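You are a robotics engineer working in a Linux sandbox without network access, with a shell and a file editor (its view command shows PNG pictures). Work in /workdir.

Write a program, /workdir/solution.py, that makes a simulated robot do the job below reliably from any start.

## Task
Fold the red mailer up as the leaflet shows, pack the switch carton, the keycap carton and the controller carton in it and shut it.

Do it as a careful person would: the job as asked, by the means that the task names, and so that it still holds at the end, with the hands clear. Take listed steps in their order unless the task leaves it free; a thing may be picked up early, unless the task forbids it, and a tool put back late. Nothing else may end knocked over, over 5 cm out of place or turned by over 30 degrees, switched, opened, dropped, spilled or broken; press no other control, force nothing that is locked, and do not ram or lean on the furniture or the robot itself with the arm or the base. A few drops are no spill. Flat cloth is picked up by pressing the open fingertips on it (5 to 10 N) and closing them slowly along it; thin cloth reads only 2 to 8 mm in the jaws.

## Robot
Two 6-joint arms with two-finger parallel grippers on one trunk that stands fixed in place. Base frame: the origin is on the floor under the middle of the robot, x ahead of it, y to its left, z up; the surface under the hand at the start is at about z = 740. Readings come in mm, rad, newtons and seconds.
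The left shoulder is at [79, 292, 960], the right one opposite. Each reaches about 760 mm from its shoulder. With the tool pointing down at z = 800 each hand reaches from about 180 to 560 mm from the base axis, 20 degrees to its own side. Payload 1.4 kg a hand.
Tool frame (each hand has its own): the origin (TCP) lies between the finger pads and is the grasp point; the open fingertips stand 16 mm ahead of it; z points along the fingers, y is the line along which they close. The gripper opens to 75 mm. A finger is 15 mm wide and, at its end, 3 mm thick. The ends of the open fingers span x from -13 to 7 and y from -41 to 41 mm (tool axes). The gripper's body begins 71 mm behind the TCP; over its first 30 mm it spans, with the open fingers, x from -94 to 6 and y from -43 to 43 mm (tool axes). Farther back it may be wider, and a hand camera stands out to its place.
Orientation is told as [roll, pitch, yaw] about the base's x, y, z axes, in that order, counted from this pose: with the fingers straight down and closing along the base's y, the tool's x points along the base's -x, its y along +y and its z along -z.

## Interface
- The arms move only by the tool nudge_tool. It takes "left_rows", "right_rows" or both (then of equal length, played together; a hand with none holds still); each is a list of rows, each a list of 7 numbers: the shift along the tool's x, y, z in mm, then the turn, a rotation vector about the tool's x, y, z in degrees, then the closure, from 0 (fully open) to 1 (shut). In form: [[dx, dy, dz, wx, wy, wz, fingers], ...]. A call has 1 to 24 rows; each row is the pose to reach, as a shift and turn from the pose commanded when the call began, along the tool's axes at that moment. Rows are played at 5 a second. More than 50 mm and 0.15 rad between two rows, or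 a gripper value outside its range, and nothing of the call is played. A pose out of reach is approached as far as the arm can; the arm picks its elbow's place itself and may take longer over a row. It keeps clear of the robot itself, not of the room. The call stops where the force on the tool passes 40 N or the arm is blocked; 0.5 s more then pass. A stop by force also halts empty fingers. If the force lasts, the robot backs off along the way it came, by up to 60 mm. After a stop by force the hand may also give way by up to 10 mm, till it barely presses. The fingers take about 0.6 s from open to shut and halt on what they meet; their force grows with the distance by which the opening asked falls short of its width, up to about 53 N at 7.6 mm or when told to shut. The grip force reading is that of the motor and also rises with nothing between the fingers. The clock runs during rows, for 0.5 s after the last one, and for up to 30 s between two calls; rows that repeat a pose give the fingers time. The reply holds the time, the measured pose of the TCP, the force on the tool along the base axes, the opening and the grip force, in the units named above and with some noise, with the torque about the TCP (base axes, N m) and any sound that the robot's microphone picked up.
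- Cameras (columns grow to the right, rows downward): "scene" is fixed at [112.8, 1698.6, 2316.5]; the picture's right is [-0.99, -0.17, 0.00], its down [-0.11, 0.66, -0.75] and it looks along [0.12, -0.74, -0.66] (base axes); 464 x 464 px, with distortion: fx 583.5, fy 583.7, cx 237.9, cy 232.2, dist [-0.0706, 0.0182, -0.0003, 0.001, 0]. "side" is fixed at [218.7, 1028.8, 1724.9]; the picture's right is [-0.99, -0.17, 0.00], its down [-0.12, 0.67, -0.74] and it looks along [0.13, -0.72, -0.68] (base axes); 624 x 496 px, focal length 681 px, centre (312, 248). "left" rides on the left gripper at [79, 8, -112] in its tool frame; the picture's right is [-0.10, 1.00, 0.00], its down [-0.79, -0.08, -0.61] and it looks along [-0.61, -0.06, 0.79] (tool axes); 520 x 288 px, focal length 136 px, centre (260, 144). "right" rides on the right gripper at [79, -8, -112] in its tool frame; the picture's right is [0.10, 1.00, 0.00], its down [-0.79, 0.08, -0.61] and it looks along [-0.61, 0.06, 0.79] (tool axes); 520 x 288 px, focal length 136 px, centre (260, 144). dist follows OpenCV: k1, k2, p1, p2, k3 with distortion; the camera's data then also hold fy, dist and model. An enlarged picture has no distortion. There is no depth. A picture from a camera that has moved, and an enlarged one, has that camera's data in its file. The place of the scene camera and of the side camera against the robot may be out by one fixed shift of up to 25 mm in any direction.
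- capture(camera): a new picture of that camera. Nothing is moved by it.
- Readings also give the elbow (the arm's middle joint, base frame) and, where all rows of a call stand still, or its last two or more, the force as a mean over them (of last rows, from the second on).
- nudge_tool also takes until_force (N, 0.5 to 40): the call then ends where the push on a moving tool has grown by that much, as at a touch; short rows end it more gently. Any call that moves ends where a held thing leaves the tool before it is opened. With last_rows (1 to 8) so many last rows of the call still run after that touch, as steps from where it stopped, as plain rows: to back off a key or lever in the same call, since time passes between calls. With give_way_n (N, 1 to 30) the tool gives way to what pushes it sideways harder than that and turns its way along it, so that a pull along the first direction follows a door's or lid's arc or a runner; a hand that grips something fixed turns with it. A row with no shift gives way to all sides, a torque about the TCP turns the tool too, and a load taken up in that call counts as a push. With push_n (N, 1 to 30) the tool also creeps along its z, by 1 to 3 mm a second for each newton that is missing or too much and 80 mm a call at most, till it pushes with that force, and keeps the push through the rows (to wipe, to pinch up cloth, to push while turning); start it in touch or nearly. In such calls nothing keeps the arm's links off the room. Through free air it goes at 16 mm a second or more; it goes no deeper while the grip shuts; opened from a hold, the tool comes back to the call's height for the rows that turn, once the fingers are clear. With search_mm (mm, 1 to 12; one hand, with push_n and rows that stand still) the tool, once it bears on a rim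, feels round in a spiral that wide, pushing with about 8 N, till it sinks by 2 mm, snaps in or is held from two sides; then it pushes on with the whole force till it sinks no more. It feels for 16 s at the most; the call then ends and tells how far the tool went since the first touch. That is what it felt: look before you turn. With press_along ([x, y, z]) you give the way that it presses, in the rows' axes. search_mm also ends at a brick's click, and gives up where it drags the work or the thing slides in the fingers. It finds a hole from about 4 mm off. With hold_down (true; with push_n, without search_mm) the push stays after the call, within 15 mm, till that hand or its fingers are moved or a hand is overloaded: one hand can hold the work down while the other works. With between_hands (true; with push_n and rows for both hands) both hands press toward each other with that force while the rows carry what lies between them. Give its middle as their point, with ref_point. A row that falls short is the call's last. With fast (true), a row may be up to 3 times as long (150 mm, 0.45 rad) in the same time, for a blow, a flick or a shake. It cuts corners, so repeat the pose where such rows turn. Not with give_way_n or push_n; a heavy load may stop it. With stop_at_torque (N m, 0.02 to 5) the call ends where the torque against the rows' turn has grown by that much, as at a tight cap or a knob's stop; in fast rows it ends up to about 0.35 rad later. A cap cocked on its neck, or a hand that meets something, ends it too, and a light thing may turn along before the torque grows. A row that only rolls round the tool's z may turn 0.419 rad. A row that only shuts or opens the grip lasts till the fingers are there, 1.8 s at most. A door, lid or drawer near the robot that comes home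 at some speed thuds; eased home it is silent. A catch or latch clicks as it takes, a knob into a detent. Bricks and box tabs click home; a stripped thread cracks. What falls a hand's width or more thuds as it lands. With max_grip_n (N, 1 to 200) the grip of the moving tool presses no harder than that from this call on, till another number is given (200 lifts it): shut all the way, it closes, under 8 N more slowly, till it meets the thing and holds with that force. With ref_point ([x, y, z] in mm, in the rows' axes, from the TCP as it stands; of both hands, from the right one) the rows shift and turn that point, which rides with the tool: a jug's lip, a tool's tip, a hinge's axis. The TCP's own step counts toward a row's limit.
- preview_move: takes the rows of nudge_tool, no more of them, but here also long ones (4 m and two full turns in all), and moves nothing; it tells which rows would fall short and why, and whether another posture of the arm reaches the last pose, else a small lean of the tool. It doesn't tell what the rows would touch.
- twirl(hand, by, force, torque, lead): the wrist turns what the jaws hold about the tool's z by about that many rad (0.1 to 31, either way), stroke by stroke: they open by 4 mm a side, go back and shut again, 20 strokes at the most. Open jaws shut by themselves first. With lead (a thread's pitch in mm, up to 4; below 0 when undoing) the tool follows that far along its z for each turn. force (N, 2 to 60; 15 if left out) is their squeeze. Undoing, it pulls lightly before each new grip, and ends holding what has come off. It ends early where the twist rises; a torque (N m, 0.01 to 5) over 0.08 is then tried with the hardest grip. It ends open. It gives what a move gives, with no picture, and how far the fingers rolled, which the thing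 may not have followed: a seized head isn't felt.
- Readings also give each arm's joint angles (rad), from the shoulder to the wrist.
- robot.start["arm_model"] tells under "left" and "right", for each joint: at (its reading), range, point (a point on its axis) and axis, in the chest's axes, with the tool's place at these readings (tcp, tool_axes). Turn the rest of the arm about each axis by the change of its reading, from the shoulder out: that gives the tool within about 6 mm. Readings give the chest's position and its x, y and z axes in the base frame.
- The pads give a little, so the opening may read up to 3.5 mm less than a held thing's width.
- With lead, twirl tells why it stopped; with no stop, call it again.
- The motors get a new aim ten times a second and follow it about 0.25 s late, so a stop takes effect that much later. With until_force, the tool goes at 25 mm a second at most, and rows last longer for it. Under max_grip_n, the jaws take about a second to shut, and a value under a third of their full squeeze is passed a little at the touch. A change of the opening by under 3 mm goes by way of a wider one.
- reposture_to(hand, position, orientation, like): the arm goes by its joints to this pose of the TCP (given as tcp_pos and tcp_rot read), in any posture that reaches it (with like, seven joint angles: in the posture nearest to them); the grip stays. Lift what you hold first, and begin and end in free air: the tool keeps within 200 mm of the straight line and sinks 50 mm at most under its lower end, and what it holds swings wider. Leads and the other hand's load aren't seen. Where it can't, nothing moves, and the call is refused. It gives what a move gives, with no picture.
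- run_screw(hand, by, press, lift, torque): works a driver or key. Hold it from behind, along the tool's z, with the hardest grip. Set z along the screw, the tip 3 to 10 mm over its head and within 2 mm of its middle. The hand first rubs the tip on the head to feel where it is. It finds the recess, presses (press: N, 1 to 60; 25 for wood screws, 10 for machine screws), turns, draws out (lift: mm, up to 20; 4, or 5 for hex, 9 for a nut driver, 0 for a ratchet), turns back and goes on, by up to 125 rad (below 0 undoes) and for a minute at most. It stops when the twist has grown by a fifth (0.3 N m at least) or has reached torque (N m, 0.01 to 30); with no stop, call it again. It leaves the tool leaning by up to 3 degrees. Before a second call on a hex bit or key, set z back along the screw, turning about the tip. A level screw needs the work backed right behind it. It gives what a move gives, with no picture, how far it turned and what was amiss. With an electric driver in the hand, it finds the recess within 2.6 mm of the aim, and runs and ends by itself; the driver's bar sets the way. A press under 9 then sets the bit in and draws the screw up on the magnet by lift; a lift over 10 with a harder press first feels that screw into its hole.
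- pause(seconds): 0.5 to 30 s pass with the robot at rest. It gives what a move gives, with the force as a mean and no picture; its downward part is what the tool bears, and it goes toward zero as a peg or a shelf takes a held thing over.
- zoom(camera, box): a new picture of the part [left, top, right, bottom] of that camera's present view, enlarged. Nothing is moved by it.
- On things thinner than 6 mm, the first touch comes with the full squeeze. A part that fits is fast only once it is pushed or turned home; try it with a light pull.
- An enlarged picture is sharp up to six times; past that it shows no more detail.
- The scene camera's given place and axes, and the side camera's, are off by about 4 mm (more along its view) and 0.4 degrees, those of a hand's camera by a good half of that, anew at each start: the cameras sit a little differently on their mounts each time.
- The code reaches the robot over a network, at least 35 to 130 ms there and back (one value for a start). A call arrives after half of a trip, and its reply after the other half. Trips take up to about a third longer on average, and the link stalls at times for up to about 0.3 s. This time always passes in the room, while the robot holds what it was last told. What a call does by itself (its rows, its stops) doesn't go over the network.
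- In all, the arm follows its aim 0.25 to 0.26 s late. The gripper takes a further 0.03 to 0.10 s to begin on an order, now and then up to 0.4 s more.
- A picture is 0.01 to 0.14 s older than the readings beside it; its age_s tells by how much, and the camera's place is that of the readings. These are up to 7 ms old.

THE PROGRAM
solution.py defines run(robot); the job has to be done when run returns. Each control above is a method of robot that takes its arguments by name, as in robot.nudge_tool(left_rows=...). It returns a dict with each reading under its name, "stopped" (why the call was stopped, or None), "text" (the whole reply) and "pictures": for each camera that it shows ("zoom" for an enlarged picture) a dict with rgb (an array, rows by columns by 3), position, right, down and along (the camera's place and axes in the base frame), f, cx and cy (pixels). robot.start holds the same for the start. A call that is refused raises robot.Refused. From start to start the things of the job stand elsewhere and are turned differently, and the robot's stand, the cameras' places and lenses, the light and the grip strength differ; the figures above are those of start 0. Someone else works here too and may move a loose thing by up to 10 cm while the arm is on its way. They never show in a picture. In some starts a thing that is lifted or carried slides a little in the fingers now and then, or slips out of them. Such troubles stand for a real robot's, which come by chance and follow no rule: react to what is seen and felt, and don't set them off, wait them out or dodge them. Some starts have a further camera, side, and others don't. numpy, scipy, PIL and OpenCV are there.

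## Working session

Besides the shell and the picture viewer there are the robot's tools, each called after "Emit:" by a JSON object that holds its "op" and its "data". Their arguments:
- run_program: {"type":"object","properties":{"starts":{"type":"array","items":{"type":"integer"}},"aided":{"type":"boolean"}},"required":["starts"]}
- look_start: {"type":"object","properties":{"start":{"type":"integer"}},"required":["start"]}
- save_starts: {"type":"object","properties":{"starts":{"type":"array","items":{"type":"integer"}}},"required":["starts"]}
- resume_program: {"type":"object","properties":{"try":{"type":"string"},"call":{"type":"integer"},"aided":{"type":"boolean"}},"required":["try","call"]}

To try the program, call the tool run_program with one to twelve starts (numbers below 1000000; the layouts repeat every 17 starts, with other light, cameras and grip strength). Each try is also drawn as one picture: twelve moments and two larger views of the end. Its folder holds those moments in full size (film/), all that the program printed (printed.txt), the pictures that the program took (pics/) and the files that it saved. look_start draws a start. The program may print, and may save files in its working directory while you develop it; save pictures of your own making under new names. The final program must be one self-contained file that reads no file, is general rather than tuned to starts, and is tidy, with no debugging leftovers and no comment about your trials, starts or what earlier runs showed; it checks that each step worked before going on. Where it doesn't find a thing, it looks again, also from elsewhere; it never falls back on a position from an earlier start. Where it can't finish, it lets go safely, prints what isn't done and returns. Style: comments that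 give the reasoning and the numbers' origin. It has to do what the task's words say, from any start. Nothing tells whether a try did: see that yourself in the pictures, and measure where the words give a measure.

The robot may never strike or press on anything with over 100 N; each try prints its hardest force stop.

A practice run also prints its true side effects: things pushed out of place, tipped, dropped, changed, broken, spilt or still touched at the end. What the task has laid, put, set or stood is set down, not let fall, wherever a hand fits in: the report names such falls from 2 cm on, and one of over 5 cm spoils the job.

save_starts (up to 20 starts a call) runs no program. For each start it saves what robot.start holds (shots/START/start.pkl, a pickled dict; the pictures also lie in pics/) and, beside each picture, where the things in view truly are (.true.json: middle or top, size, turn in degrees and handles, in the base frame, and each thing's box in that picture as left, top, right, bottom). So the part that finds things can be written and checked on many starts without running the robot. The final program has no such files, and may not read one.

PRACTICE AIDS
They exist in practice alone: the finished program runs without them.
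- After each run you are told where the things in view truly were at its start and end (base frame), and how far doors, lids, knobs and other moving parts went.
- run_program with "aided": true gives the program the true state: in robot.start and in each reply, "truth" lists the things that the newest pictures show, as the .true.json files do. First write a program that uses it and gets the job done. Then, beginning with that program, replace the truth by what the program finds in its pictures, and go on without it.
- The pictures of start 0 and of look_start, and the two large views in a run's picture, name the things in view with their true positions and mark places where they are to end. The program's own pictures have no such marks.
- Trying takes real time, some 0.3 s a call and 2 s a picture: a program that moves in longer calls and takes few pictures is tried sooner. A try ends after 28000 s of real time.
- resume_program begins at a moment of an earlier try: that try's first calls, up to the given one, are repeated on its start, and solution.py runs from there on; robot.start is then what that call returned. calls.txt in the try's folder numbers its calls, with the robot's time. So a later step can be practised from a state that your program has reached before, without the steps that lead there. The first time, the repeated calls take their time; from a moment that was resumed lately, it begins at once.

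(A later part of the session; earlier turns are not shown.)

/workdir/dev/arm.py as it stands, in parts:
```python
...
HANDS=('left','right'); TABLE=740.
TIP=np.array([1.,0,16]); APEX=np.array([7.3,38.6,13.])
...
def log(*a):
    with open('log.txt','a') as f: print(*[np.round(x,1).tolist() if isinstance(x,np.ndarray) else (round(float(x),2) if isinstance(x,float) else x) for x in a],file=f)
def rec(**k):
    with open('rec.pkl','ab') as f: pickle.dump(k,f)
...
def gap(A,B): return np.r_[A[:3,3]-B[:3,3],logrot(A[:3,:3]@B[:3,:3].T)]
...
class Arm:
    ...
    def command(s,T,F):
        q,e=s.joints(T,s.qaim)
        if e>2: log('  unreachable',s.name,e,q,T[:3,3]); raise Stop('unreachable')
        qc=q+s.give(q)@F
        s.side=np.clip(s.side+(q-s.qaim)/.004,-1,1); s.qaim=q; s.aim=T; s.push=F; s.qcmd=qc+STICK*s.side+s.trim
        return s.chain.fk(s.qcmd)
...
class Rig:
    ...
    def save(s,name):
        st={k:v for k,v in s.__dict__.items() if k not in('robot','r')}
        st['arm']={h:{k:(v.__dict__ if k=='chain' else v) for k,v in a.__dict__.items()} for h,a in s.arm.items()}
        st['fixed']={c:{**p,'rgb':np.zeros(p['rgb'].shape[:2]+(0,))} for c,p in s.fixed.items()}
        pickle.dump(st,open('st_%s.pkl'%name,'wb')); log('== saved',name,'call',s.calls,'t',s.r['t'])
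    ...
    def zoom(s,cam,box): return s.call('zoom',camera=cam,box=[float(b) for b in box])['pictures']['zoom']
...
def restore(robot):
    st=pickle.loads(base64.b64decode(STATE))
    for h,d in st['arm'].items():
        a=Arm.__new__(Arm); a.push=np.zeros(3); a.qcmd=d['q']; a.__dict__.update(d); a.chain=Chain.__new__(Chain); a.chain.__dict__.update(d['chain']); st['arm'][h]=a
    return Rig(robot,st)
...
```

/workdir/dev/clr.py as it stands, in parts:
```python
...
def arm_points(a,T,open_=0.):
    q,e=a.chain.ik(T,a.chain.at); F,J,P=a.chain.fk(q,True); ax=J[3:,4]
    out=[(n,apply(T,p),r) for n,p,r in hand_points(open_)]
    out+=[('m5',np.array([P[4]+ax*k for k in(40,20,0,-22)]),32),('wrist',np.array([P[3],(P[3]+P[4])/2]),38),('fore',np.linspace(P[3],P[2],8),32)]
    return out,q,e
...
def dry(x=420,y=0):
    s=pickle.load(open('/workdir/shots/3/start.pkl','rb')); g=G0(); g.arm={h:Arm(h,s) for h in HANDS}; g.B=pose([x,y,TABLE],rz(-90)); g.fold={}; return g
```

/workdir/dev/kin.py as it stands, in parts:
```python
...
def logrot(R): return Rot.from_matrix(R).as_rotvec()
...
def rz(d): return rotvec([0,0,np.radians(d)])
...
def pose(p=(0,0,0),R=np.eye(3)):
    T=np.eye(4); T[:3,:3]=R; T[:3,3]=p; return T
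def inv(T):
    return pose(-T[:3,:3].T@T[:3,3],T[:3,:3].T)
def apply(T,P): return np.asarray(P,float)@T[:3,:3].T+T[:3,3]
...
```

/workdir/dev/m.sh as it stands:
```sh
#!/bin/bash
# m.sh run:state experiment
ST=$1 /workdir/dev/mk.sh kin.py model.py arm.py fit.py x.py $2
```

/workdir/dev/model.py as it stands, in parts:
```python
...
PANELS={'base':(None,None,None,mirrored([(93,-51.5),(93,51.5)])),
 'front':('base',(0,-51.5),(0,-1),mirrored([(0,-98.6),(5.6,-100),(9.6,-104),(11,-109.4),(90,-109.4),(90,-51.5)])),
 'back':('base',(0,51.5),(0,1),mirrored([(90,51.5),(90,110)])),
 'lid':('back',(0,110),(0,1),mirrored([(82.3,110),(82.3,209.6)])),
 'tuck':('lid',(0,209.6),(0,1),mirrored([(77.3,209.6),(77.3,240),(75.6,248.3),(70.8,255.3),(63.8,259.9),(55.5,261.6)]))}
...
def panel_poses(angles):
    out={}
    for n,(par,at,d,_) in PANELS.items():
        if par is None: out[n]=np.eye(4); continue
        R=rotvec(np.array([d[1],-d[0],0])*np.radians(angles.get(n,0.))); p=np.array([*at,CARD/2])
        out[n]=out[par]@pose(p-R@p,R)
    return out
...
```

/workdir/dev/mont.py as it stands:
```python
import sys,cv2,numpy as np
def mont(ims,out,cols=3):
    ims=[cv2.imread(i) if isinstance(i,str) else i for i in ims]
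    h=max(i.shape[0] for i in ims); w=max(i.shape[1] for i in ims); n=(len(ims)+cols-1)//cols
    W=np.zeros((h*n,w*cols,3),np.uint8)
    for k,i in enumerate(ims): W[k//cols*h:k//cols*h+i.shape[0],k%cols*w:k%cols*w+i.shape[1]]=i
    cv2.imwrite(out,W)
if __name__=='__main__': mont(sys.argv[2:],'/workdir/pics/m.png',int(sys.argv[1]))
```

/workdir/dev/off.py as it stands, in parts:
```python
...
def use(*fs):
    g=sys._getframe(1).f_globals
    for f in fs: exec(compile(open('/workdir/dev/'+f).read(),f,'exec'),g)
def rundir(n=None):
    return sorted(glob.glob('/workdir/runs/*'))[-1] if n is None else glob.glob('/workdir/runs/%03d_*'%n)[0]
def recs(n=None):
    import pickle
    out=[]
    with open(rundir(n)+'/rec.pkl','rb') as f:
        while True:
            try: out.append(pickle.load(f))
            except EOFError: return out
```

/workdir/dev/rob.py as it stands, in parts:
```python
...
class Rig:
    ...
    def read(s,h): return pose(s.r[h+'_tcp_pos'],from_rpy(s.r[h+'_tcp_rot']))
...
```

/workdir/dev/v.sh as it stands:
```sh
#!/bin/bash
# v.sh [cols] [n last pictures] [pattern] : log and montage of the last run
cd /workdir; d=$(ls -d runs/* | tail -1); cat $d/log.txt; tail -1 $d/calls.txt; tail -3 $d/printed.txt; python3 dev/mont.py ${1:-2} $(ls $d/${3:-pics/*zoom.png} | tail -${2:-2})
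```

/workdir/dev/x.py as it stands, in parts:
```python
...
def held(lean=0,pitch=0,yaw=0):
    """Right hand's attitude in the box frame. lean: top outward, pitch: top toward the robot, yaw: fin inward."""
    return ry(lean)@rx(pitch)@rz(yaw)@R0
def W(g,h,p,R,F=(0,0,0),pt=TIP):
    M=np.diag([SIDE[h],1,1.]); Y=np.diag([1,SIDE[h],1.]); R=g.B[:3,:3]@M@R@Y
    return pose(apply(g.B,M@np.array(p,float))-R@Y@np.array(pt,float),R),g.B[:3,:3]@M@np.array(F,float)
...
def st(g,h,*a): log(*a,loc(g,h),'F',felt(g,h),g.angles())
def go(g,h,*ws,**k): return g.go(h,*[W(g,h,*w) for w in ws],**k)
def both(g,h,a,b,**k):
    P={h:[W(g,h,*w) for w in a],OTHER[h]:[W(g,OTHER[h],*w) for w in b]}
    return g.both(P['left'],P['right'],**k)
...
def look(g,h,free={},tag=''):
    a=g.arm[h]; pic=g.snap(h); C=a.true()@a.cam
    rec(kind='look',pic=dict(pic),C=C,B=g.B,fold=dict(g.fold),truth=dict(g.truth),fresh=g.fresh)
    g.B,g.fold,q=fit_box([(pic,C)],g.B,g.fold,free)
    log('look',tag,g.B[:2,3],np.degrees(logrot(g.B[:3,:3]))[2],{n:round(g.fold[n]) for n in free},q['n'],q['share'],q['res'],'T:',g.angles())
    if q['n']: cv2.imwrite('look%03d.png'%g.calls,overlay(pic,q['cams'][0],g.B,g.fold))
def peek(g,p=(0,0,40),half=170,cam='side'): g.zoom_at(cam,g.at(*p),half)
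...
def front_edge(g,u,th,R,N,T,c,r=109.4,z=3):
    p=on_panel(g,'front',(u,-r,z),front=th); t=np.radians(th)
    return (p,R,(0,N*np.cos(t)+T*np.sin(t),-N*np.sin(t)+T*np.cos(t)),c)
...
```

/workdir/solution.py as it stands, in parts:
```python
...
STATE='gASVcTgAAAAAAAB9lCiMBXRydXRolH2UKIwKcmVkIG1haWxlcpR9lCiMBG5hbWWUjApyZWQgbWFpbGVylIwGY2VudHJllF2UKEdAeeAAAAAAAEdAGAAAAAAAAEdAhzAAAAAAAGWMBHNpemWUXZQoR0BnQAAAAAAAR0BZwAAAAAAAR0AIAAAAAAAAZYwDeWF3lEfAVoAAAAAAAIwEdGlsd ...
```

```bash
cd /workdir; dev/v.sh 2 3
```

```text
37.5 17.6
31.3 16.9
39.2 16.0
look  [416.3, 5.4] -90.5 {'back': 73, 'lid': 2, 'wingR': 10} 249 0.73 0.07 T: bearL=0 bearR=0 wingR=8 | 414 6 741 y-90 t0
look left [448.9, -0.1] -89.88 {'back': 73, 'lid': 1, 'wingR': 9} 263 0.77 0.07 T: bearL=0 bearR=0 wingR=8 | 446 2 741 y-90 t0
look right [448.3, 2.3] -89.64 {'back': 72, 'lid': 3, 'wingR': 9} 229 0.67 0.08 T: bearL=0 bearR=0 wingR=8 | 446 2 741 y-90 t0
== saved B call 80 t 159.0
  !! stopped in row 9 (right hand): the force on the tool passed its limit at 40 N (the readings are from after the stop); the commanded pose is now the measured one ['stopped in row 9 (right hand): the force on the tool passed its limit at 40 N (the readings are from after the stop); the commanded pose is now the measured one']
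EXC Stop('stopped in row 9 (right hand): the force on the tool passed its limit at 40 N (the readings are from after the stop); the commanded pose is now the measured one') [415, 406, 367, 217, 201]
81 162.1 s nudge_toolls: cannot access 'runs/029_start3/pics/*zoom.png': No such file or directory
Traceback (most recent call last):
  File "/workdir/dev/mont.py", line 8, in <module>
    if __name__=='__main__': mont(sys.argv[2:],'/workdir/pics/m.png',int(sys.argv[1]))
                             ~~~~^^^^^^^^^^^^^^^^^^^^^^^^^^^^^^^^^^^^^^^^^^^^^^^^^^^^^
  File "/workdir/dev/mont.py", line 4, in mont
    h=max(i.shape[0] for i in ims); w=max(i.shape[1] for i in ims); n=(len(ims)+cols-1)//cols
ValueError: max() iterable argument is empty
```

View /workdir/pics/m.png

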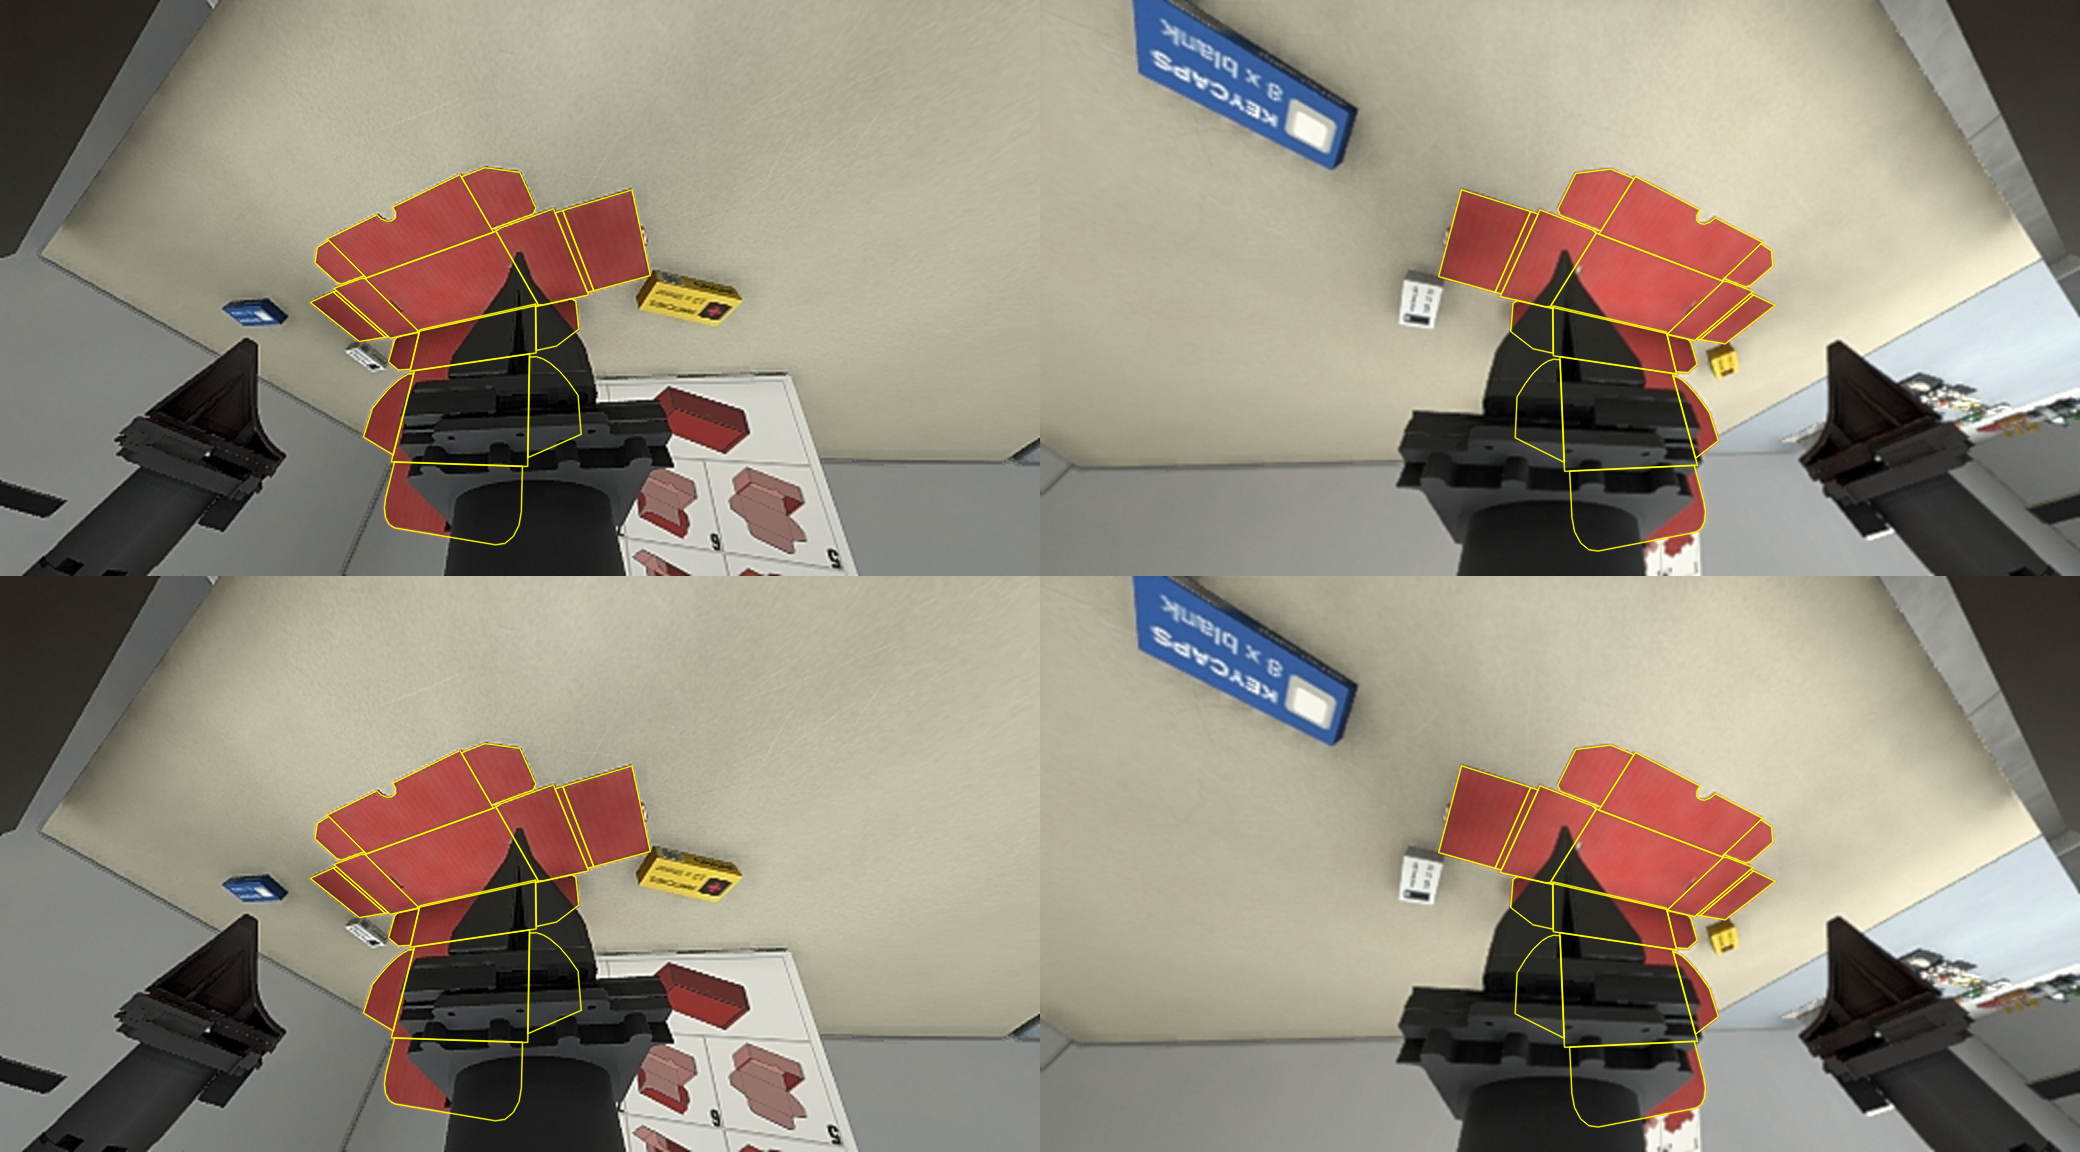

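```bash
cd /workdir/dev; cat > b3.py <<'E'
from off import *
use('kin.py','model.py','arm.py','fit.py','x.py','clr.py')
np.set_printoptions(precision=1,suppress=True,linewidth=150)
e=[e for e in recs() if e['kind']=='move'][-1]
for h in HANDS:
    print(h,apply(e['true'][h],TIP),apply(e['aim'][h],TIP),e['r'][h+'_force'],e['r'][h+'_ft_torque'],'cam',apply(e['true'][h],[88,0,-122]))
E
python3 b3.py; cd ..; python3 dev/mont.py 1 $(ls runs/029_start3/film/* | tail -1)
```

```text
left [396.5 145.8 831.8] [463.   47.4 743. ] [0.3, -0.8, -0.2] [-0.04, -0.04, -0.08] cam [331.5 266.3 920.5]
right [325.4 -15.5 746.9] [327.8 -18.2 738. ] [0.2, 0.0, -0.3] [0.04, 0.02, 0.02] cam [188.9 -55.6 826.8]
```

View /workdir/pics/m.png

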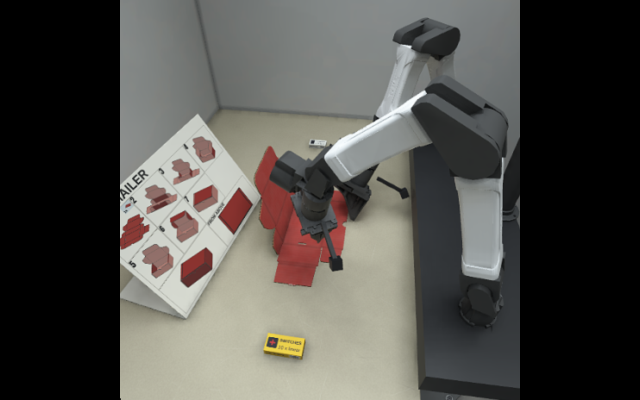

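```bash
cd /workdir/dev; cat >> x.py <<'E'
END=np.array([[x,y,16.] for x in(-4,6) for y in(-2.2,2.2)])
def sole(R): return END[(END@R[2]).argmin()]
def land(p,R,N=1,pt=None,top=25,side=(0,0)):
    """Down to a touch: the finger's lowest corner ends at height p[2], pt over p."""
    pt=sole(R) if pt is None else np.array(pt,float); p=np.add(p,[0,0,R[2]@(pt-sole(R))])
    return [(p+[0,0,z],R,O,pt) for z in(top,13,7,3.5)]+[(p,R,(0,0,-min(N,2)),pt),(p,R,(*side,-N),pt)]
def press(p,R,N=19,side=(0,0)): return land(p,R,N,side=side)
E
cat > e16.py <<'E'
def run(robot):
    g=restore(robot)
    c=(-3.5,-2.2,15); R=held(-3,0,90); u=30; hold=held(40,8,90)
    both(g,'right',[((u+40,-130,70),held(15,0,70))]+land((u,-115,0),R,1,c),[((130,-10,90),hold)]+press((35,18,3),hold,19,(0,-3)))
    peek(g,(0,-40,40),170); look(g,'right',{},'near')
    c2=(4,-3.2,11)
    def E(th,l,p,N,k=0,r=109.4): return front_edge(g,u+k*8,th,held(l,p,90),N,min(4.5,th*.35),np.add(c,np.subtract(c2,c)*k),r,1)
    go(g,'right',((u,-109.4,1),R,(0,2,-1),c),((u,-109.4,1),R,(0,7,-1),c),E(0,-3,0,7.5),E(2,-3,0,7.5),E(4,0,0,7.5),E(6,8,0,7.5),E(8,20,0,7.5),E(9,30,0,7.5)); st(g,'right','turned')
    peek(g,(20,-100,10),40)
    go(g,'right',E(12,30,8,7.5,1),E(16,30,16,7,1),E(22,30,24,6,1),E(30,30,28,5,1)); st(g,'right','30')
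    peek(g,(20,-100,20),60)
    go(g,'right',*[E(th,30,28,N,1) for th,N in((40,3.5),(50,2),(60,1),(70,0))]); st(g,'right','70')
    go(g,'right',*[front_edge(g,u+8,th,held(30,28,90),0,4.5,(4,-2.2,16),r,0) for th,r in((75,102),(80,99),(90,99),(100,99))]); st(g,'right','100')
    peek(g,(0,-70,30),120); g.save('f1')
E
./m.sh 29:B e16.py
```

```text
(no output)
```

Emit:
{"op": "resume_program", "data": {"try": "029_start3", "call": 80, "aided": true}}

```text
start 3: the program ran to its end; ended at 162 s after 1 calls; force stops 0; side effects: none; picture: runs/030_start3/film.png
truly, at the start (base frame, mm): red mailer middle [313.0, 25.0, 741.0], turned -89.0 degrees; switch carton middle [493.0, 246.0, 749.0], turned -125.0 degrees; red mailer inside top [317.0, 25.0, 743.0], turned -89.0 degrees; keycap carton middle [352.0, -318.0, 748.0], turned -103.0 degrees; controller carton middle [471.0, -212.0, 748.0], turned -173.0 degrees; red mailer right inner wall middle [317.0, -161.0, 741.0], turned to -0.0 degrees (shut 90.0, open 0.0); red mailer right wall top middle [316.0, -130.0, 741.0], turned to -0.0 degrees (shut 90.0, open 0.0); red mailer right outer wall middle [316.0, -97.0, 741.0], turned to -0.0 degrees (shut 90.0, open 0.0); red mailer right back ear middle [394.0, -85.0, 741.0], turned to 0.0 degrees (shut 90.0, open 0.0); red mailer right front ear middle [236.0, -89.0, 741.0], turned to -0.0 degrees (shut 90.0, open 0.0); red mailer left front ear middle [231.0, 135.0, 741.0], turned to -0.0 degrees (shut 90.0, open 0.0); red mailer front wall middle [232.0, 23.0, 741.0], turned to 0.0 degrees (shut 90.0, open 0.0); red mailer right lid wing middle [475.0, -74.0, 741.0], turned to 0.0 degrees (shut 90.0, open 0.0); red mailer left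 outer wall middle [309.0, 147.0, 741.0], turned to -0.0 degrees (shut 90.0, open 0.0); red mailer left wall top middle [309.0, 180.0, 741.0], turned to -0.0 degrees (shut 90.0, open 0.0); red mailer left inner wall middle [308.0, 211.0, 741.0], turned to -0.0 degrees (shut 90.0, open 0.0)
truly, at the end (base frame, mm): red mailer middle [446.0, 2.0, 741.0], turned -90.0 degrees; switch carton middle [425.0, 371.0, 749.0], turned 180.0 degrees; red mailer inside top [450.0, 2.0, 743.0], turned -90.0 degrees; keycap carton middle [367.0, -370.0, 748.0], turned -180.0 degrees; controller carton middle [479.0, -371.0, 748.0], turned -180.0 degrees; red mailer front wall middle [366.0, 2.0, 742.0], turned to 0.1 degrees (shut 90.0, open 0.0); red mailer left outer wall middle [446.0, 124.0, 742.0], turned to 0.0 degrees (shut 90.0, open 0.0); red mailer left back ear middle [505.0, 114.0, 768.0], turned to -0.9 degrees (shut 90.0, open 0.0); red mailer left lid wing middle [527.0, 105.0, 846.0], turned to -0.0 degrees (shut 90.0, open 0.0); red mailer left wall top middle [446.0, 157.0, 742.0], turned to -0.1 degrees (shut 90.0, open 0.0); red mailer right front ear middle [367.0, -111.0, 742.0], turned to 0.0 degrees (shut 90.0, open 0.0); red mailer left front ear middle [367.0, 114.0, 742.0], turned to 0.0 degrees (shut 90.0, open 0.0); red mailer left inner wall middle [446.0, 188.0, 742.0], turned to 0.1 degrees (shut 90.0, open 0.0); red mailer back wall middle [505.0, 2.0, 770.0], turned to 74.1 degrees (shut 90.0, open 0.0); red mailer lid middle [527.0, 2.0, 845.0], turned to -0.1 degrees (shut 90.0, open 0.0); red mailer right outer wall middle [446.0, -121.0, 742.0], turned to 0.0 degrees (shut 90.0, open 0.0)
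truly, parts that move: red mailer right inner wall turns from 90 (shut) to 0 (open) degrees: -0 at the start, -0 to 0.3 on the way, 0.1 at the end; red mailer right wall top turns from 90 (shut) to 0 (open) degrees: -0 at the start, -0.2 to -0 on the way, -0.1 at the end; red mailer right outer wall turns from 90 (shut) to 0 (open) degrees: -0 at the start, -0.1 to -0 on the way, 0 at the end; red mailer right back ear turns from 90 (shut) to 0 (open) degrees: 0 at the start, -0.9 to 0 on the way, -0.9 at the end; red mailer right front ear turns from 90 (shut) to 0 (open) degrees: -0 at the start, -0 to -0 on the way, 0 at the end; red mailer left front ear turns from 90 (shut) to 0 (open) degrees: -0 at the start, -0 to -0 on the way, 0 at the end; red mailer front wall turns from 90 (shut) to 0 (open) degrees: 0 at the start, 0 to 0.1 on the way, 0.1 at the end; red mailer right lid wing turns from 90 (shut) to 0 (open) degrees: 0 at the start, 0 to 8.4 on the way, 8.4 at the end
```

```bash
cd /workdir; dev/v.sh 2 4
```

```text
  !! None ['left hand out of reach, approached as far as the arm can: row 14 (row 14: the arm would meet the other arm; short by 18.0 mm and 0.0 rad)', 'right hand out of reach, approached as far as the arm can: row 14 (row 14: the arm would meet the other arm; short by 11.0 mm and 0.087 rad)']
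EXC Stop('short') [417, 403, 367, 217, 202]
81 162.4 s nudge_toolls: cannot access 'runs/030_start3/pics/*zoom.png': No such file or directory
Traceback (most recent call last):
  File "/workdir/dev/mont.py", line 8, in <module>
    if __name__=='__main__': mont(sys.argv[2:],'/workdir/pics/m.png',int(sys.argv[1]))
                             ~~~~^^^^^^^^^^^^^^^^^^^^^^^^^^^^^^^^^^^^^^^^^^^^^^^^^^^^^
  File "/workdir/dev/mont.py", line 4, in mont
    h=max(i.shape[0] for i in ims); w=max(i.shape[1] for i in ims); n=(len(ims)+cols-1)//cols
ValueError: max() iterable argument is empty
```

View /workdir/pics/m.png

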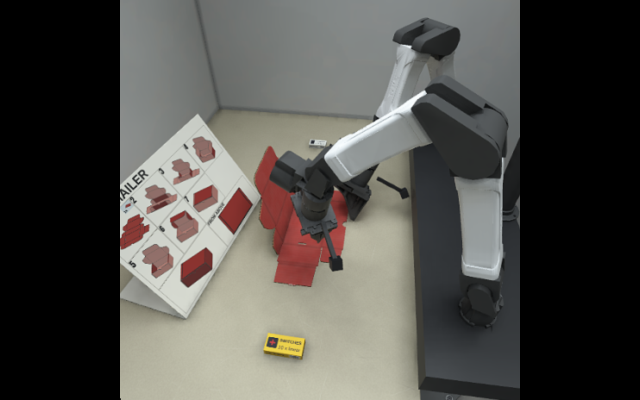

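```bash
cd /workdir/dev; cat > v.sh <<'E'
#!/bin/bash
cd /workdir; d=$(ls -d runs/* | tail -1); cut -c1-330 $d/log.txt; tail -1 $d/calls.txt; tail -3 $d/printed.txt
f=$(ls $d/${3:-pics/*zoom.png} 2>/dev/null| tail -${2:-2}); [ -z "$f" ] && f=$(ls $d/film/* | tail -1)
python3 dev/mont.py ${1:-2} $f
E
cat > e17.py <<'E'
import re
def rows_for(g,h,Ts):
    a=g.arm[h]; I=inv(a.cmd); out=[]
    for T in Ts:
        D=I@T; out.append([*map(float,D[:3,3]),*map(float,np.degrees(logrot(D[:3,:3]))),1.])
    return out
def run(robot):
    g=restore(robot); rs=np.random.RandomState(0); g.B=pose([440,0,TABLE],rz(-90))
    for k in range(90):
        Rl=held(rs.uniform(0,55),rs.uniform(0,25),rs.choice([0,45,90])); Rr=held(rs.uniform(-5,45),rs.uniform(0,25),rs.choice([0,45,90]))
        pl=np.array([rs.uniform(30,70),rs.uniform(-20,20),rs.uniform(5,40)]); v=rs.uniform(-110,20); z=rs.uniform(5,80)
        L=[W(g,'left',pl+[90,0,0],Rl)[0]]+[W(g,'left',pl,Rl)[0]]*23
        R=[W(g,'right',(260,v,z),Rr)[0]]*2+[W(g,'right',(u,v,z),Rr)[0] for u in np.linspace(190,-62,22)]
        try: r=robot.preview_move(left_rows=rows_for(g,'left',L),right_rows=rows_for(g,'right',R))
        except robot.Refused as e: log(k,e); continue
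        t=' '.join(l for l in r['text'].split('\n') if not l.startswith(('left_','right_','chest','t:','stops so far')))
        if k<3: log(t)
        rec(kind='pv',L=L[-1],R=R,text=t)
E
./m.sh 29:B e17.py
```

```text
(no output)
```

Emit:
{"op": "resume_program", "data": {"try": "029_start3", "call": 80, "aided": true}}

```text
start 3: the program ran to its end; ended at 172 s after 90 calls; force stops 0; side effects: none; picture: runs/031_start3/film.png
truly, at the start (base frame, mm): red mailer middle [313.0, 25.0, 741.0], turned -89.0 degrees; switch carton middle [493.0, 246.0, 749.0], turned -125.0 degrees; red mailer inside top [317.0, 25.0, 743.0], turned -89.0 degrees; keycap carton middle [352.0, -318.0, 748.0], turned -103.0 degrees; controller carton middle [471.0, -212.0, 748.0], turned -173.0 degrees; red mailer right inner wall middle [317.0, -161.0, 741.0], turned to -0.0 degrees (shut 90.0, open 0.0); red mailer right wall top middle [316.0, -130.0, 741.0], turned to -0.0 degrees (shut 90.0, open 0.0); red mailer right outer wall middle [316.0, -97.0, 741.0], turned to -0.0 degrees (shut 90.0, open 0.0); red mailer right back ear middle [394.0, -85.0, 741.0], turned to 0.0 degrees (shut 90.0, open 0.0); red mailer right front ear middle [236.0, -89.0, 741.0], turned to -0.0 degrees (shut 90.0, open 0.0); red mailer left front ear middle [231.0, 135.0, 741.0], turned to -0.0 degrees (shut 90.0, open 0.0); red mailer front wall middle [232.0, 23.0, 741.0], turned to 0.0 degrees (shut 90.0, open 0.0); red mailer right lid wing middle [475.0, -74.0, 741.0], turned to 0.0 degrees (shut 90.0, open 0.0); red mailer left outer wall middle [309.0, 147.0, 741.0], turned to -0.0 degrees (shut 90.0, open 0.0); red mailer left wall top middle [309.0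, 180.0, 741.0], turned to -0.0 degrees (shut 90.0, open 0.0); red mailer left inner wall middle [308.0, 211.0, 741.0], turned to -0.0 degrees (shut 90.0, open 0.0)
truly, at the end (base frame, mm): red mailer middle [446.0, 2.0, 741.0], turned -90.0 degrees; switch carton middle [425.0, 371.0, 749.0], turned 180.0 degrees; red mailer inside top [450.0, 2.0, 743.0], turned -90.0 degrees; keycap carton middle [367.0, -370.0, 748.0], turned -180.0 degrees; controller carton middle [479.0, -371.0, 748.0], turned -180.0 degrees; red mailer right front ear middle [367.0, -111.0, 742.0], turned to 0.0 degrees (shut 90.0, open 0.0); red mailer left front ear middle [367.0, 114.0, 742.0], turned to 0.0 degrees (shut 90.0, open 0.0); red mailer right inner wall middle [446.0, -185.0, 742.0], turned to 0.1 degrees (shut 90.0, open 0.0); red mailer left inner wall middle [446.0, 188.0, 742.0], turned to 0.1 degrees (shut 90.0, open 0.0); red mailer right wall top middle [446.0, -153.0, 742.0], turned to -0.1 degrees (shut 90.0, open 0.0); red mailer left wall top middle [446.0, 157.0, 742.0], turned to -0.1 degrees (shut 90.0, open 0.0); red mailer right outer wall middle [446.0, -121.0, 742.0], turned to 0.0 degrees (shut 90.0, open 0.0); red mailer left outer wall middle [446.0, 124.0, 742.0], turned to 0.0 degrees (shut 90.0, open 0.0); red mailer right back ear middle [505.0, -111.0, 768.0], turned to -0.9 degrees (shut 90.0, open 0.0); red mailer left back ear middle [505.0, 114.0, 768.0], turned to -0.9 degrees (shut 90.0, open 0.0); red mailer right lid wing middle [524.0, -101.0, 846.0], turned to 8.4 degrees (shut 90.0, open 0.0)
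truly, parts that move: red mailer right inner wall turns from 90 (shut) to 0 (open) degrees: -0 at the start, -0 to 0.1 on the way, 0.1 at the end; red mailer right wall top turns from 90 (shut) to 0 (open) degrees: -0 at the start, -0.1 to -0 on the way, -0.1 at the end; red mailer right outer wall turns from 90 (shut) to 0 (open) degrees: -0 at the start, -0 to -0 on the way, 0 at the end; red mailer right back ear turns from 90 (shut) to 0 (open) degrees: 0 at the start, -0.9 to 0 on the way, -0.9 at the end; red mailer right front ear turns from 90 (shut) to 0 (open) degrees: -0 at the start, -0 to -0 on the way, 0 at the end; red mailer left front ear turns from 90 (shut) to 0 (open) degrees: -0 at the start, -0 to -0 on the way, 0 at the end; red mailer front wall turns from 90 (shut) to 0 (open) degrees: 0 at the start, 0 to 0 on the way, 0 at the end; red mailer right lid wing turns from 90 (shut) to 0 (open) degrees: 0 at the start, 0 to 8.4 on the way, 8.4 at the end
```

```bash
cd /workdir; cut -c1-1200 $(ls -d runs/* | tail -1)/log.txt | head
```

```text
right hand would fall short: row 19, 20, 21, 22, 23, 24 (row 19: the arm would meet the other arm; short by 6.0 mm and 0.0 rad; another posture of the arm reaches the last pose)
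right hand would fall short: row 17, 18, 19, 20, 21, 22, 23, 24 (row 17: the arm would meet the other arm; short by 9.0 mm and 0.0 rad; no clear posture reaches the last pose from here; it does with the tool turned by [0.262, 0.0, 0.0] rad about the base axes)
every row is in reach
```

```bash
cd /workdir/dev; cat > b5.py <<'E'
from off import *
import re
use('kin.py','model.py','arm.py','fit.py','x.py','clr.py')
g=dry(); rows=[]
for e in recs(31):
    m=re.search(r'right hand would fall short.*?\(row (\d+): ([^;]*); short by ([\d.]+)',e['text'])
    if 'left hand' in e['text']: continue
    if m and 'other arm' not in m[2]: continue
    T=e['R'][-1] if not m else e['R'][int(m[1])-1]
    if m: T=pose(T[:3,3]+[0,-float(m[3]),0],T[:3,:3])
    A,_,_=arm_points(g.arm['left'],e['L']); B,_,_=arm_points(g.arm['right'],T)
    d=sorted((round(np.linalg.norm(X[:,None]-Y,axis=2).min()-r-s),n+'/'+k) for n,X,r in A for k,Y,s in B if 'cam' not in n+k)
    rows.append((bool(m),d[0][0],d[:3]))
for r in sorted(rows): print(r[0],r[2])
E
python3 b5.py
```

```text
False [(-22, 'fin/motor'), (-5, 'rail/motor'), (0, 'motor/rail')]
False [(-22, 'rail/motor'), (-20, 'motor/fin'), (-9, 'motor/rail')]
False [(-21, 'motor/rail'), (-17, 'motor/fin'), (-12, 'rail/motor')]
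False [(-15, 'motor/fin'), (-12, 'motor/rail'), (-12, 'rail/motor')]
False [(-12, 'motor/fin'), (1, 'fin/fin'), (3, 'rail/fin')]
False [(-8, 'fin/motor'), (1, 'fin/fin'), (1, 'tip/fin')]
False [(-8, 'motor/fin'), (4, 'motor/rail'), (4, 'rail/fin')]
False [(1, 'fin/fin'), (1, 'fin/tip'), (2, 'rail/rail')]
False [(1, 'fin/fin'), (1, 'fin/tip'), (5, 'rail/fin')]
False [(1, 'fin/tip'), (2, 'fin/fin'), (3, 'motor/fin')]
False [(1, 'fin/tip'), (3, 'fin/fin'), (15, 'tip/tip')]
False [(1, 'fin/tip'), (4, 'rail/fin'), (7, 'fin/fin')]
False [(2, 'fin/fin'), (2, 'fin/tip'), (4, 'rail/rail')]
False [(2, 'fin/fin'), (2, 'fin/tip'), (6, 'rail/fin')]
False [(2, 'fin/fin'), (3, 'fin/tip'), (3, 'rail/fin')]
False [(2, 'fin/fin'), (3, 'rail/fin'), (4, 'rail/rail')]
False [(2, 'fin/rail'), (2, 'fin/tip'), (3, 'fin/fin')]
False [(2, 'fin/tip'), (3, 'fin/fin'), (13, 'rail/rail')]
False [(2, 'fin/tip'), (9, 'fin/fin'), (13, 'tip/tip')]
False [(2, 'rail/fin'), (11, 'fin/tip'), (13, 'fin/fin')]
False [(3, 'fin/fin'), (4, 'rail/rail'), (8, 'fin/tip')]
False [(3, 'rail/fin'), (8, 'rail/rail'), (10, 'fin/tip')]
False [(4, 'rail/fin'), (6, 'rail/rail'), (7, 'fin/fin')]
False [(6, 'motor/rail'), (11, 'm5/rail'), (11, 'motor/fin')]
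False [(7, 'fin/tip'), (20, 'fin/fin'), (29, 'rail/fin')]
False [(7, 'rail/fin'), (12, 'rail/rail'), (22, 'motor/fin')]
False [(8, 'rail/fin'), (13, 'motor/fin'), (19, 'fin/fin')]
False [(8, 'rail/rail'), (11, 'rail/fin'), (20, 'motor/rail')]
False [(9, 'rail/fin'), (14, 'rail/rail'), (18, 'fore/wrist')]
False [(9, 'rail/fin'), (14, 'rail/rail'), (30, 'fin/fin')]
False [(10, 'fin/fin'), (10, 'fin/tip'), (12, 'rail/fin')]
False [(13, 'fin/tip'), (13, 'rail/fin'), (18, 'fin/fin')]
False [(16, 'fin/tip'), (20, 'fin/fin'), (23, 'tip/tip')]
False [(24, 'rail/rail'), (25, 'rail/fin'), (27, 'fin/fin')]
False [(28, 'rail/fin'), (49, 'fin/fin'), (51, 'rail/rail')]
False [(29, 'rail/rail'), (37, 'rail/fin'), (43, 'motor/rail')]
False [(30, 'tip/fin'), (30, 'tip/tip'), (33, 'fin/fin')]
False [(42, 'rail/fin'), (50, 'rail/rail'), (57, 'fin/fin')]
False [(43, 'rail/fin'), (59, 'rail/tip'), (62, 'fin/fin')]
False [(43, 'rail/rail'), (54, 'fin/rail'), (54, 'rail/fin')]
True [(-20, 'motor/rail'), (-20, 'rail/motor'), (-13, 'fin/motor')]
True [(-19, 'motor/fin'), (-6, 'motor/rail'), (2, 'rail/rail')]
True [(-19, 'rail/motor'), (-5, 'fin/motor'), (-1, 'm5/m5')]
True [(-17, 'm5/m5'), (2, 'm5/wrist'), (3, 'm5/motor')]
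True [(-15, 'motor/fin'), (-3, 'rail/motor'), (-1, 'motor/rail')]
True [(-14, 'rail/motor'), (-3, 'motor/rail'), (2, 'fin/fin')]
True [(-12, 'fin/motor'), (-12, 'rail/motor'), (-5, 'm5/m5')]
True [(-11, 'motor/rail'), (-7, 'm5/m5'), (-4, 'rail/motor')]
True [(-10, 'motor/fin'), (-5, 'm5/m5'), (0, 'motor/rail')]
True [(-9, 'motor/fin'), (-1, 'motor/rail'), (4, 'rail/fin')]
True [(-5, 'm5/rail'), (1, 'rail/fin'), (2, 'fin/tip')]
True [(-4, 'm5/m5'), (7, 'm5/wrist'), (15, 'rail/rail')]
True [(-4, 'm5/rail'), (1, 'm5/motor'), (2, 'fin/fin')]
True [(-4, 'm5/rail'), (4, 'fin/fin'), (4, 'rail/fin')]
True [(-4, 'm5/rail'), (10, 'm5/m5'), (14, 'rail/fin')]
True [(-4, 'm5/rail'), (26, 'm5/motor'), (31, 'rail/fin')]
True [(-3, 'motor/fin'), (0, 'fin/fin'), (1, 'fin/tip')]
True [(-2, 'fin/motor'), (-1, 'm5/m5'), (0, 'rail/motor')]
True [(-2, 'm5/motor'), (-1, 'm5/m5'), (9, 'rail/rail')]
True [(-2, 'wrist/rail'), (1, 'm5/fin'), (1, 'rail/fin')]
True [(-1, 'motor/fin'), (3, 'rail/fin'), (10, 'motor/rail')]
True [(0, 'motor/rail'), (4, 'fin/fin'), (5, 'rail/fin')]
True [(1, 'fin/fin'), (2, 'fin/tip'), (3, 'rail/fin')]
True [(2, 'rail/rail'), (12, 'm5/m5'), (13, 'wrist/m5')]
True [(2, 'rail/rail'), (12, 'wrist/m5'), (17, 'rail/fin')]
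True [(3, 'm5/m5'), (5, 'm5/rail'), (26, 'm5/motor')]
True [(3, 'motor/rail'), (3, 'rail/rail'), (5, 'rail/motor')]
True [(3, 'rail/fin'), (12, 'wrist/m5'), (20, 'rail/rail')]
True [(3, 'rail/rail'), (5, 'm5/m5'), (9, 'fin/rail')]
True [(3, 'rail/rail'), (5, 'rail/fin'), (9, 'fin/fin')]
True [(4, 'fin/fin'), (6, 'rail/rail'), (7, 'm5/m5')]
True [(4, 'm5/m5'), (25, 'wrist/m5'), (29, 'rail/fin')]
True [(4, 'rail/rail'), (5, 'rail/fin'), (12, 'wrist/m5')]
True [(4, 'rail/rail'), (10, 'm5/m5'), (11, 'fin/fin')]
True [(5, 'rail/fin'), (8, 'motor/fin'), (11, 'wrist/rail')]
True [(5, 'rail/fin'), (10, 'rail/rail'), (16, 'wrist/m5')]
True [(6, 'fin/rail'), (7, 'rail/rail'), (13, 'fin/fin')]
True [(6, 'm5/m5'), (22, 'rail/rail'), (24, 'rail/fin')]
True [(9, 'm5/m5'), (16, 'rail/rail'), (28, 'fin/rail')]
True [(9, 'rail/rail'), (11, 'm5/m5'), (14, 'fin/fin')]
True [(10, 'm5/m5'), (14, 'rail/rail'), (26, 'fin/rail')]
True [(12, 'rail/fin'), (18, 'rail/rail'), (21, 'wrist/m5')]
True [(14, 'wrist/m5'), (17, 'rail/fin'), (25, 'motor/rail')]
True [(14, 'wrist/m5'), (20, 'fore/m5'), (43, 'motor/rail')]
True [(15, 'rail/rail'), (21, 'rail/fin'), (21, 'wrist/m5')]
True [(16, 'rail/fin'), (23, 'wrist/m5'), (24, 'motor/rail')]
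True [(18, 'fore/m5'), (19, 'rail/fin'), (19, 'wrist/m5')]
True [(18, 'wrist/m5'), (24, 'fore/m5'), (24, 'rail/fin')]
True [(21, 'rail/fin'), (21, 'wrist/m5'), (29, 'fore/m5')]
```

```bash
cd /workdir/dev; cat > dry.py <<'E'
"""dry.py run:state eN.py : play an experiment with perfect tracking and print tight spots."""
from off import *
import base64
use('kin.py','model.py','arm.py','fit.py','x.py','clr.py',*sys.argv[2:])
n,name=sys.argv[1].split(':'); STATE=base64.b64encode(open(rundir(int(n))+'/st_%s.pkl'%name,'rb').read())
os.makedirs('/tmp/dry',exist_ok=True); os.chdir('/tmp/dry')
def poly_dist(Y,pl):
    a=pl; b=np.roll(pl,-1,0); t=b-a; D=Y[:,None,:2]-a; s=np.clip((D*t).sum(2)/((t*t).sum(1)+1e-9),0,1)
    d=np.linalg.norm(D-s[...,None]*t,axis=2).min(1)
    cr=((a[:,1]>Y[:,1:2])!=(b[:,1]>Y[:,1:2]))&(D[...,0]<t[:,0]*D[...,1]/(t[:,1]+1e-12))
    return np.hypot(np.where(cr.sum(1)%2,0,d),Y[:,2]-1.5)-1.5
PL={n:np.array(p[3],float) for n,p in PANELS.items()}
LINK=('m5','wrist','fore')
def play(s,paths,grips={},**kw):
    n=max(len(p) for p in paths.values()); worst={}; PP={k:inv(s.B@P) for k,P in panel_poses(s.fold).items()}
    def note(k,d,lim,i):
        if d<lim and d<worst.get(k,(1e9,))[0]: worst[k]=(d,i)
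    A={h:arm_points(s.arm[h],s.arm[h].aim,75*(1-s.arm[h].grip))[0] for h in HANDS}
    for i in range(n):
        for h,p in paths.items():
            a=s.arm[h]; a.grip=grips.get(h,a.grip); T,F=p[min(i,len(p)-1)]; old=a.cmd
            a.cmd=a.command(T,F); a.q=a.qaim.copy(); d=gap(old,a.cmd)
            if np.linalg.norm(d[:3])>50 or np.linalg.norm(d[3:])>.15: note(h[0]+' ROW TOO LONG',0,1,i)
            m=np.degrees(np.minimum(a.qcmd-a.chain.rng[:,0],a.chain.rng[:,1]-a.qcmd)); note('%s.j%d'%(h[0],m.argmin()+1),m.min(),6,i)
            A[h]=arm_points(a,T,75*(1-a.grip))[0]
            for part,X,r in A[h]:
                if part!='tip':
                    for k,I in PP.items(): note('%s.%s-%s'%(h[0],part,k),poly_dist(apply(I,X),PL[k]).min()-r,3 if part=='fin' else 8,i)
                note('%s.%s-table'%(h[0],part),X[:,2].min()-r-TABLE,-.7 if part=='tip' else 4,i)
                D=np.maximum(np.abs(X[:,[0,2]]-[0,823])-[160,27],0); note('%s.%s-shelf'%(h[0],part),np.linalg.norm(D,axis=1).min()-r,10,i)
        for p,X,r in A['left']:
            for q,Y,t in A['right']:
                link=(p in LINK and q in LINK+('motor',)) or (q in LINK and p=='motor')
                note('LINKS' if link else 'hands',np.linalg.norm(X[:,None]-Y,axis=2).min()-r-t,27 if link else 12,i)
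    s.t=getattr(s,'t',0)+n*.2+.5
    if worst: print('   [%d rows]'%n,', '.join('%s %.0f@%d'%(k,*v) for k,v in worst.items()))
    return s.r
Rig.play=play; Rig.call=lambda s,n,**k: s.r; Rig.note=lambda s,r:r; Rig.save=lambda s,n:print('save',n,'t+',getattr(s,'t',0))
class Any(dict):
    def __missing__(s,k): return 0
Rig.r=Any(); Rig.angles=lambda s:''
log=print; look=peek=lambda *a,**k:None
def st(g,h,*a): print(*a)
class R_: start={}
run(R_)
E
python3 dry.py 29:B e16.py
```

```text
   [25 rows] hands -6@13, LINKS 19@15
   [12 rows] LINKS 17@0
turned
30
70
100
save f1 t+ 12.900000000000002
```

```bash
cd /workdir/dev; sed -i 's/u=30; hold=held(40,8,90)/u=40; hold=held(47,6,90)/; s/\[((u+40,-130,70),held(15,0,70))\]+land/[((u+70,-130,70),held(15,0,70))]*6+[((u+50,-125,40),held(10,0,90))]+land/; s/press((35,18,3)/press((38,18,3)/' e16.py; python3 dry.py 29:B e16.py; ./m.sh 29:B e16.py
```

```text
turned
30
70
100
save f1 t+ 13.100000000000003
```

Emit:
{"op": "resume_program", "data": {"try": "029_start3", "call": 80, "aided": true}}

```text
start 3: the program ran to its end; ended at 167 s after 5 calls; force stops 0; side effects: spares box is still touched; spares box front is still touched; picture: runs/032_start3/film.png
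truly, at the start (base frame, mm): red mailer middle [313.0, 25.0, 741.0], turned -89.0 degrees; switch carton middle [493.0, 246.0, 749.0], turned -125.0 degrees; red mailer inside top [317.0, 25.0, 743.0], turned -89.0 degrees; keycap carton middle [352.0, -318.0, 748.0], turned -103.0 degrees; controller carton middle [471.0, -212.0, 748.0], turned -173.0 degrees; red mailer right inner wall middle [317.0, -161.0, 741.0], turned to -0.0 degrees (shut 90.0, open 0.0); red mailer right wall top middle [316.0, -130.0, 741.0], turned to -0.0 degrees (shut 90.0, open 0.0); red mailer right outer wall middle [316.0, -97.0, 741.0], turned to -0.0 degrees (shut 90.0, open 0.0); red mailer right back ear middle [394.0, -85.0, 741.0], turned to 0.0 degrees (shut 90.0, open 0.0); red mailer right front ear middle [236.0, -89.0, 741.0], turned to -0.0 degrees (shut 90.0, open 0.0); red mailer left front ear middle [231.0, 135.0, 741.0], turned to -0.0 degrees (shut 90.0, open 0.0); red mailer front wall middle [232.0, 23.0, 741.0], turned to 0.0 degrees (shut 90.0, open 0.0); red mailer right lid wing middle [475.0, -74.0, 741.0], turned to 0.0 degrees (shut 90.0, open 0.0); red mailer left outer wall middle [309.0, 147.0, 741.0], turned to -0.0 degrees (shut 90.0, open 0.0); red mailer left wall top middle [309.0, 180.0, 741.0], turned to -0.0 degrees (shut 90.0, open 0.0); red mailer left inner wall middle [308.0, 211.0, 741.0], turned to -0.0 degrees (shut 90.0, open 0.0)
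truly, at the end (base frame, mm): red mailer middle [446.0, 2.0, 741.0], turned -90.0 degrees; switch carton middle [425.0, 371.0, 749.0], turned 180.0 degrees; red mailer inside top [450.0, 2.0, 743.0], turned -90.0 degrees; keycap carton middle [367.0, -370.0, 748.0], turned -180.0 degrees; controller carton middle [479.0, -371.0, 748.0], turned -180.0 degrees; red mailer front wall middle [366.0, 2.0, 742.0], turned to 0.1 degrees (shut 90.0, open 0.0); red mailer back wall middle [505.0, 2.0, 770.0], turned to 74.1 degrees (shut 90.0, open 0.0); red mailer right front ear middle [367.0, -111.0, 742.0], turned to 0.0 degrees (shut 90.0, open 0.0); red mailer left outer wall middle [446.0, 124.0, 741.0], turned to 0.0 degrees (shut 90.0, open 0.0); red mailer left back ear middle [505.0, 114.0, 768.0], turned to -0.9 degrees (shut 90.0, open 0.0); red mailer left wall top middle [446.0, 157.0, 742.0], turned to -0.1 degrees (shut 90.0, open 0.0); red mailer left front ear middle [367.0, 114.0, 742.0], turned to 0.0 degrees (shut 90.0, open 0.0); red mailer lid middle [527.0, 2.0, 845.0], turned to -0.1 degrees (shut 90.0, open 0.0); red mailer left lid wing middle [527.0, 105.0, 846.0], turned to -0.0 degrees (shut 90.0, open 0.0); red mailer right outer wall middle [446.0, -121.0, 742.0], turned to 0.0 degrees (shut 90.0, open 0.0); red mailer left inner wall middle [446.0, 188.0, 742.0], turned to 0.1 degrees (shut 90.0, open 0.0)
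truly, parts that move: red mailer right inner wall turns from 90 (shut) to 0 (open) degrees: -0 at the start, -0 to 0.1 on the way, 0.1 at the end; red mailer right wall top turns from 90 (shut) to 0 (open) degrees: -0 at the start, -0.1 to -0 on the way, -0.1 at the end; red mailer right outer wall turns from 90 (shut) to 0 (open) degrees: -0 at the start, -0 to -0 on the way, 0 at the end; red mailer right back ear turns from 90 (shut) to 0 (open) degrees: 0 at the start, -0.9 to 0 on the way, -0.9 at the end; red mailer right front ear turns from 90 (shut) to 0 (open) degrees: -0 at the start, -0 to -0 on the way, 0 at the end; red mailer left front ear turns from 90 (shut) to 0 (open) degrees: -0 at the start, -0 to -0 on the way, 0 at the end; red mailer front wall turns from 90 (shut) to 0 (open) degrees: 0 at the start, 0 to 0.1 on the way, 0.1 at the end; red mailer right lid wing turns from 90 (shut) to 0 (open) degrees: 0 at the start, 0 to 8.4 on the way, 8.4 at the end
```

```bash
cd /workdir; dev/v.sh 2 4
```

```text
look near [449.7, 0.2] -90.15 {} 28 0.14 0.04 T: back=74 bearL=0 | 446 2 741 y-90 t0
  !! None ['right hand out of reach, approached as far as the arm can: row 2 (row 2: the arm would meet the other arm; short by 19.0 mm and 0.07 rad)']
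EXC Stop('short') [417, 407, 364, 215, 202]
85 167.0 s nudge_tool
```

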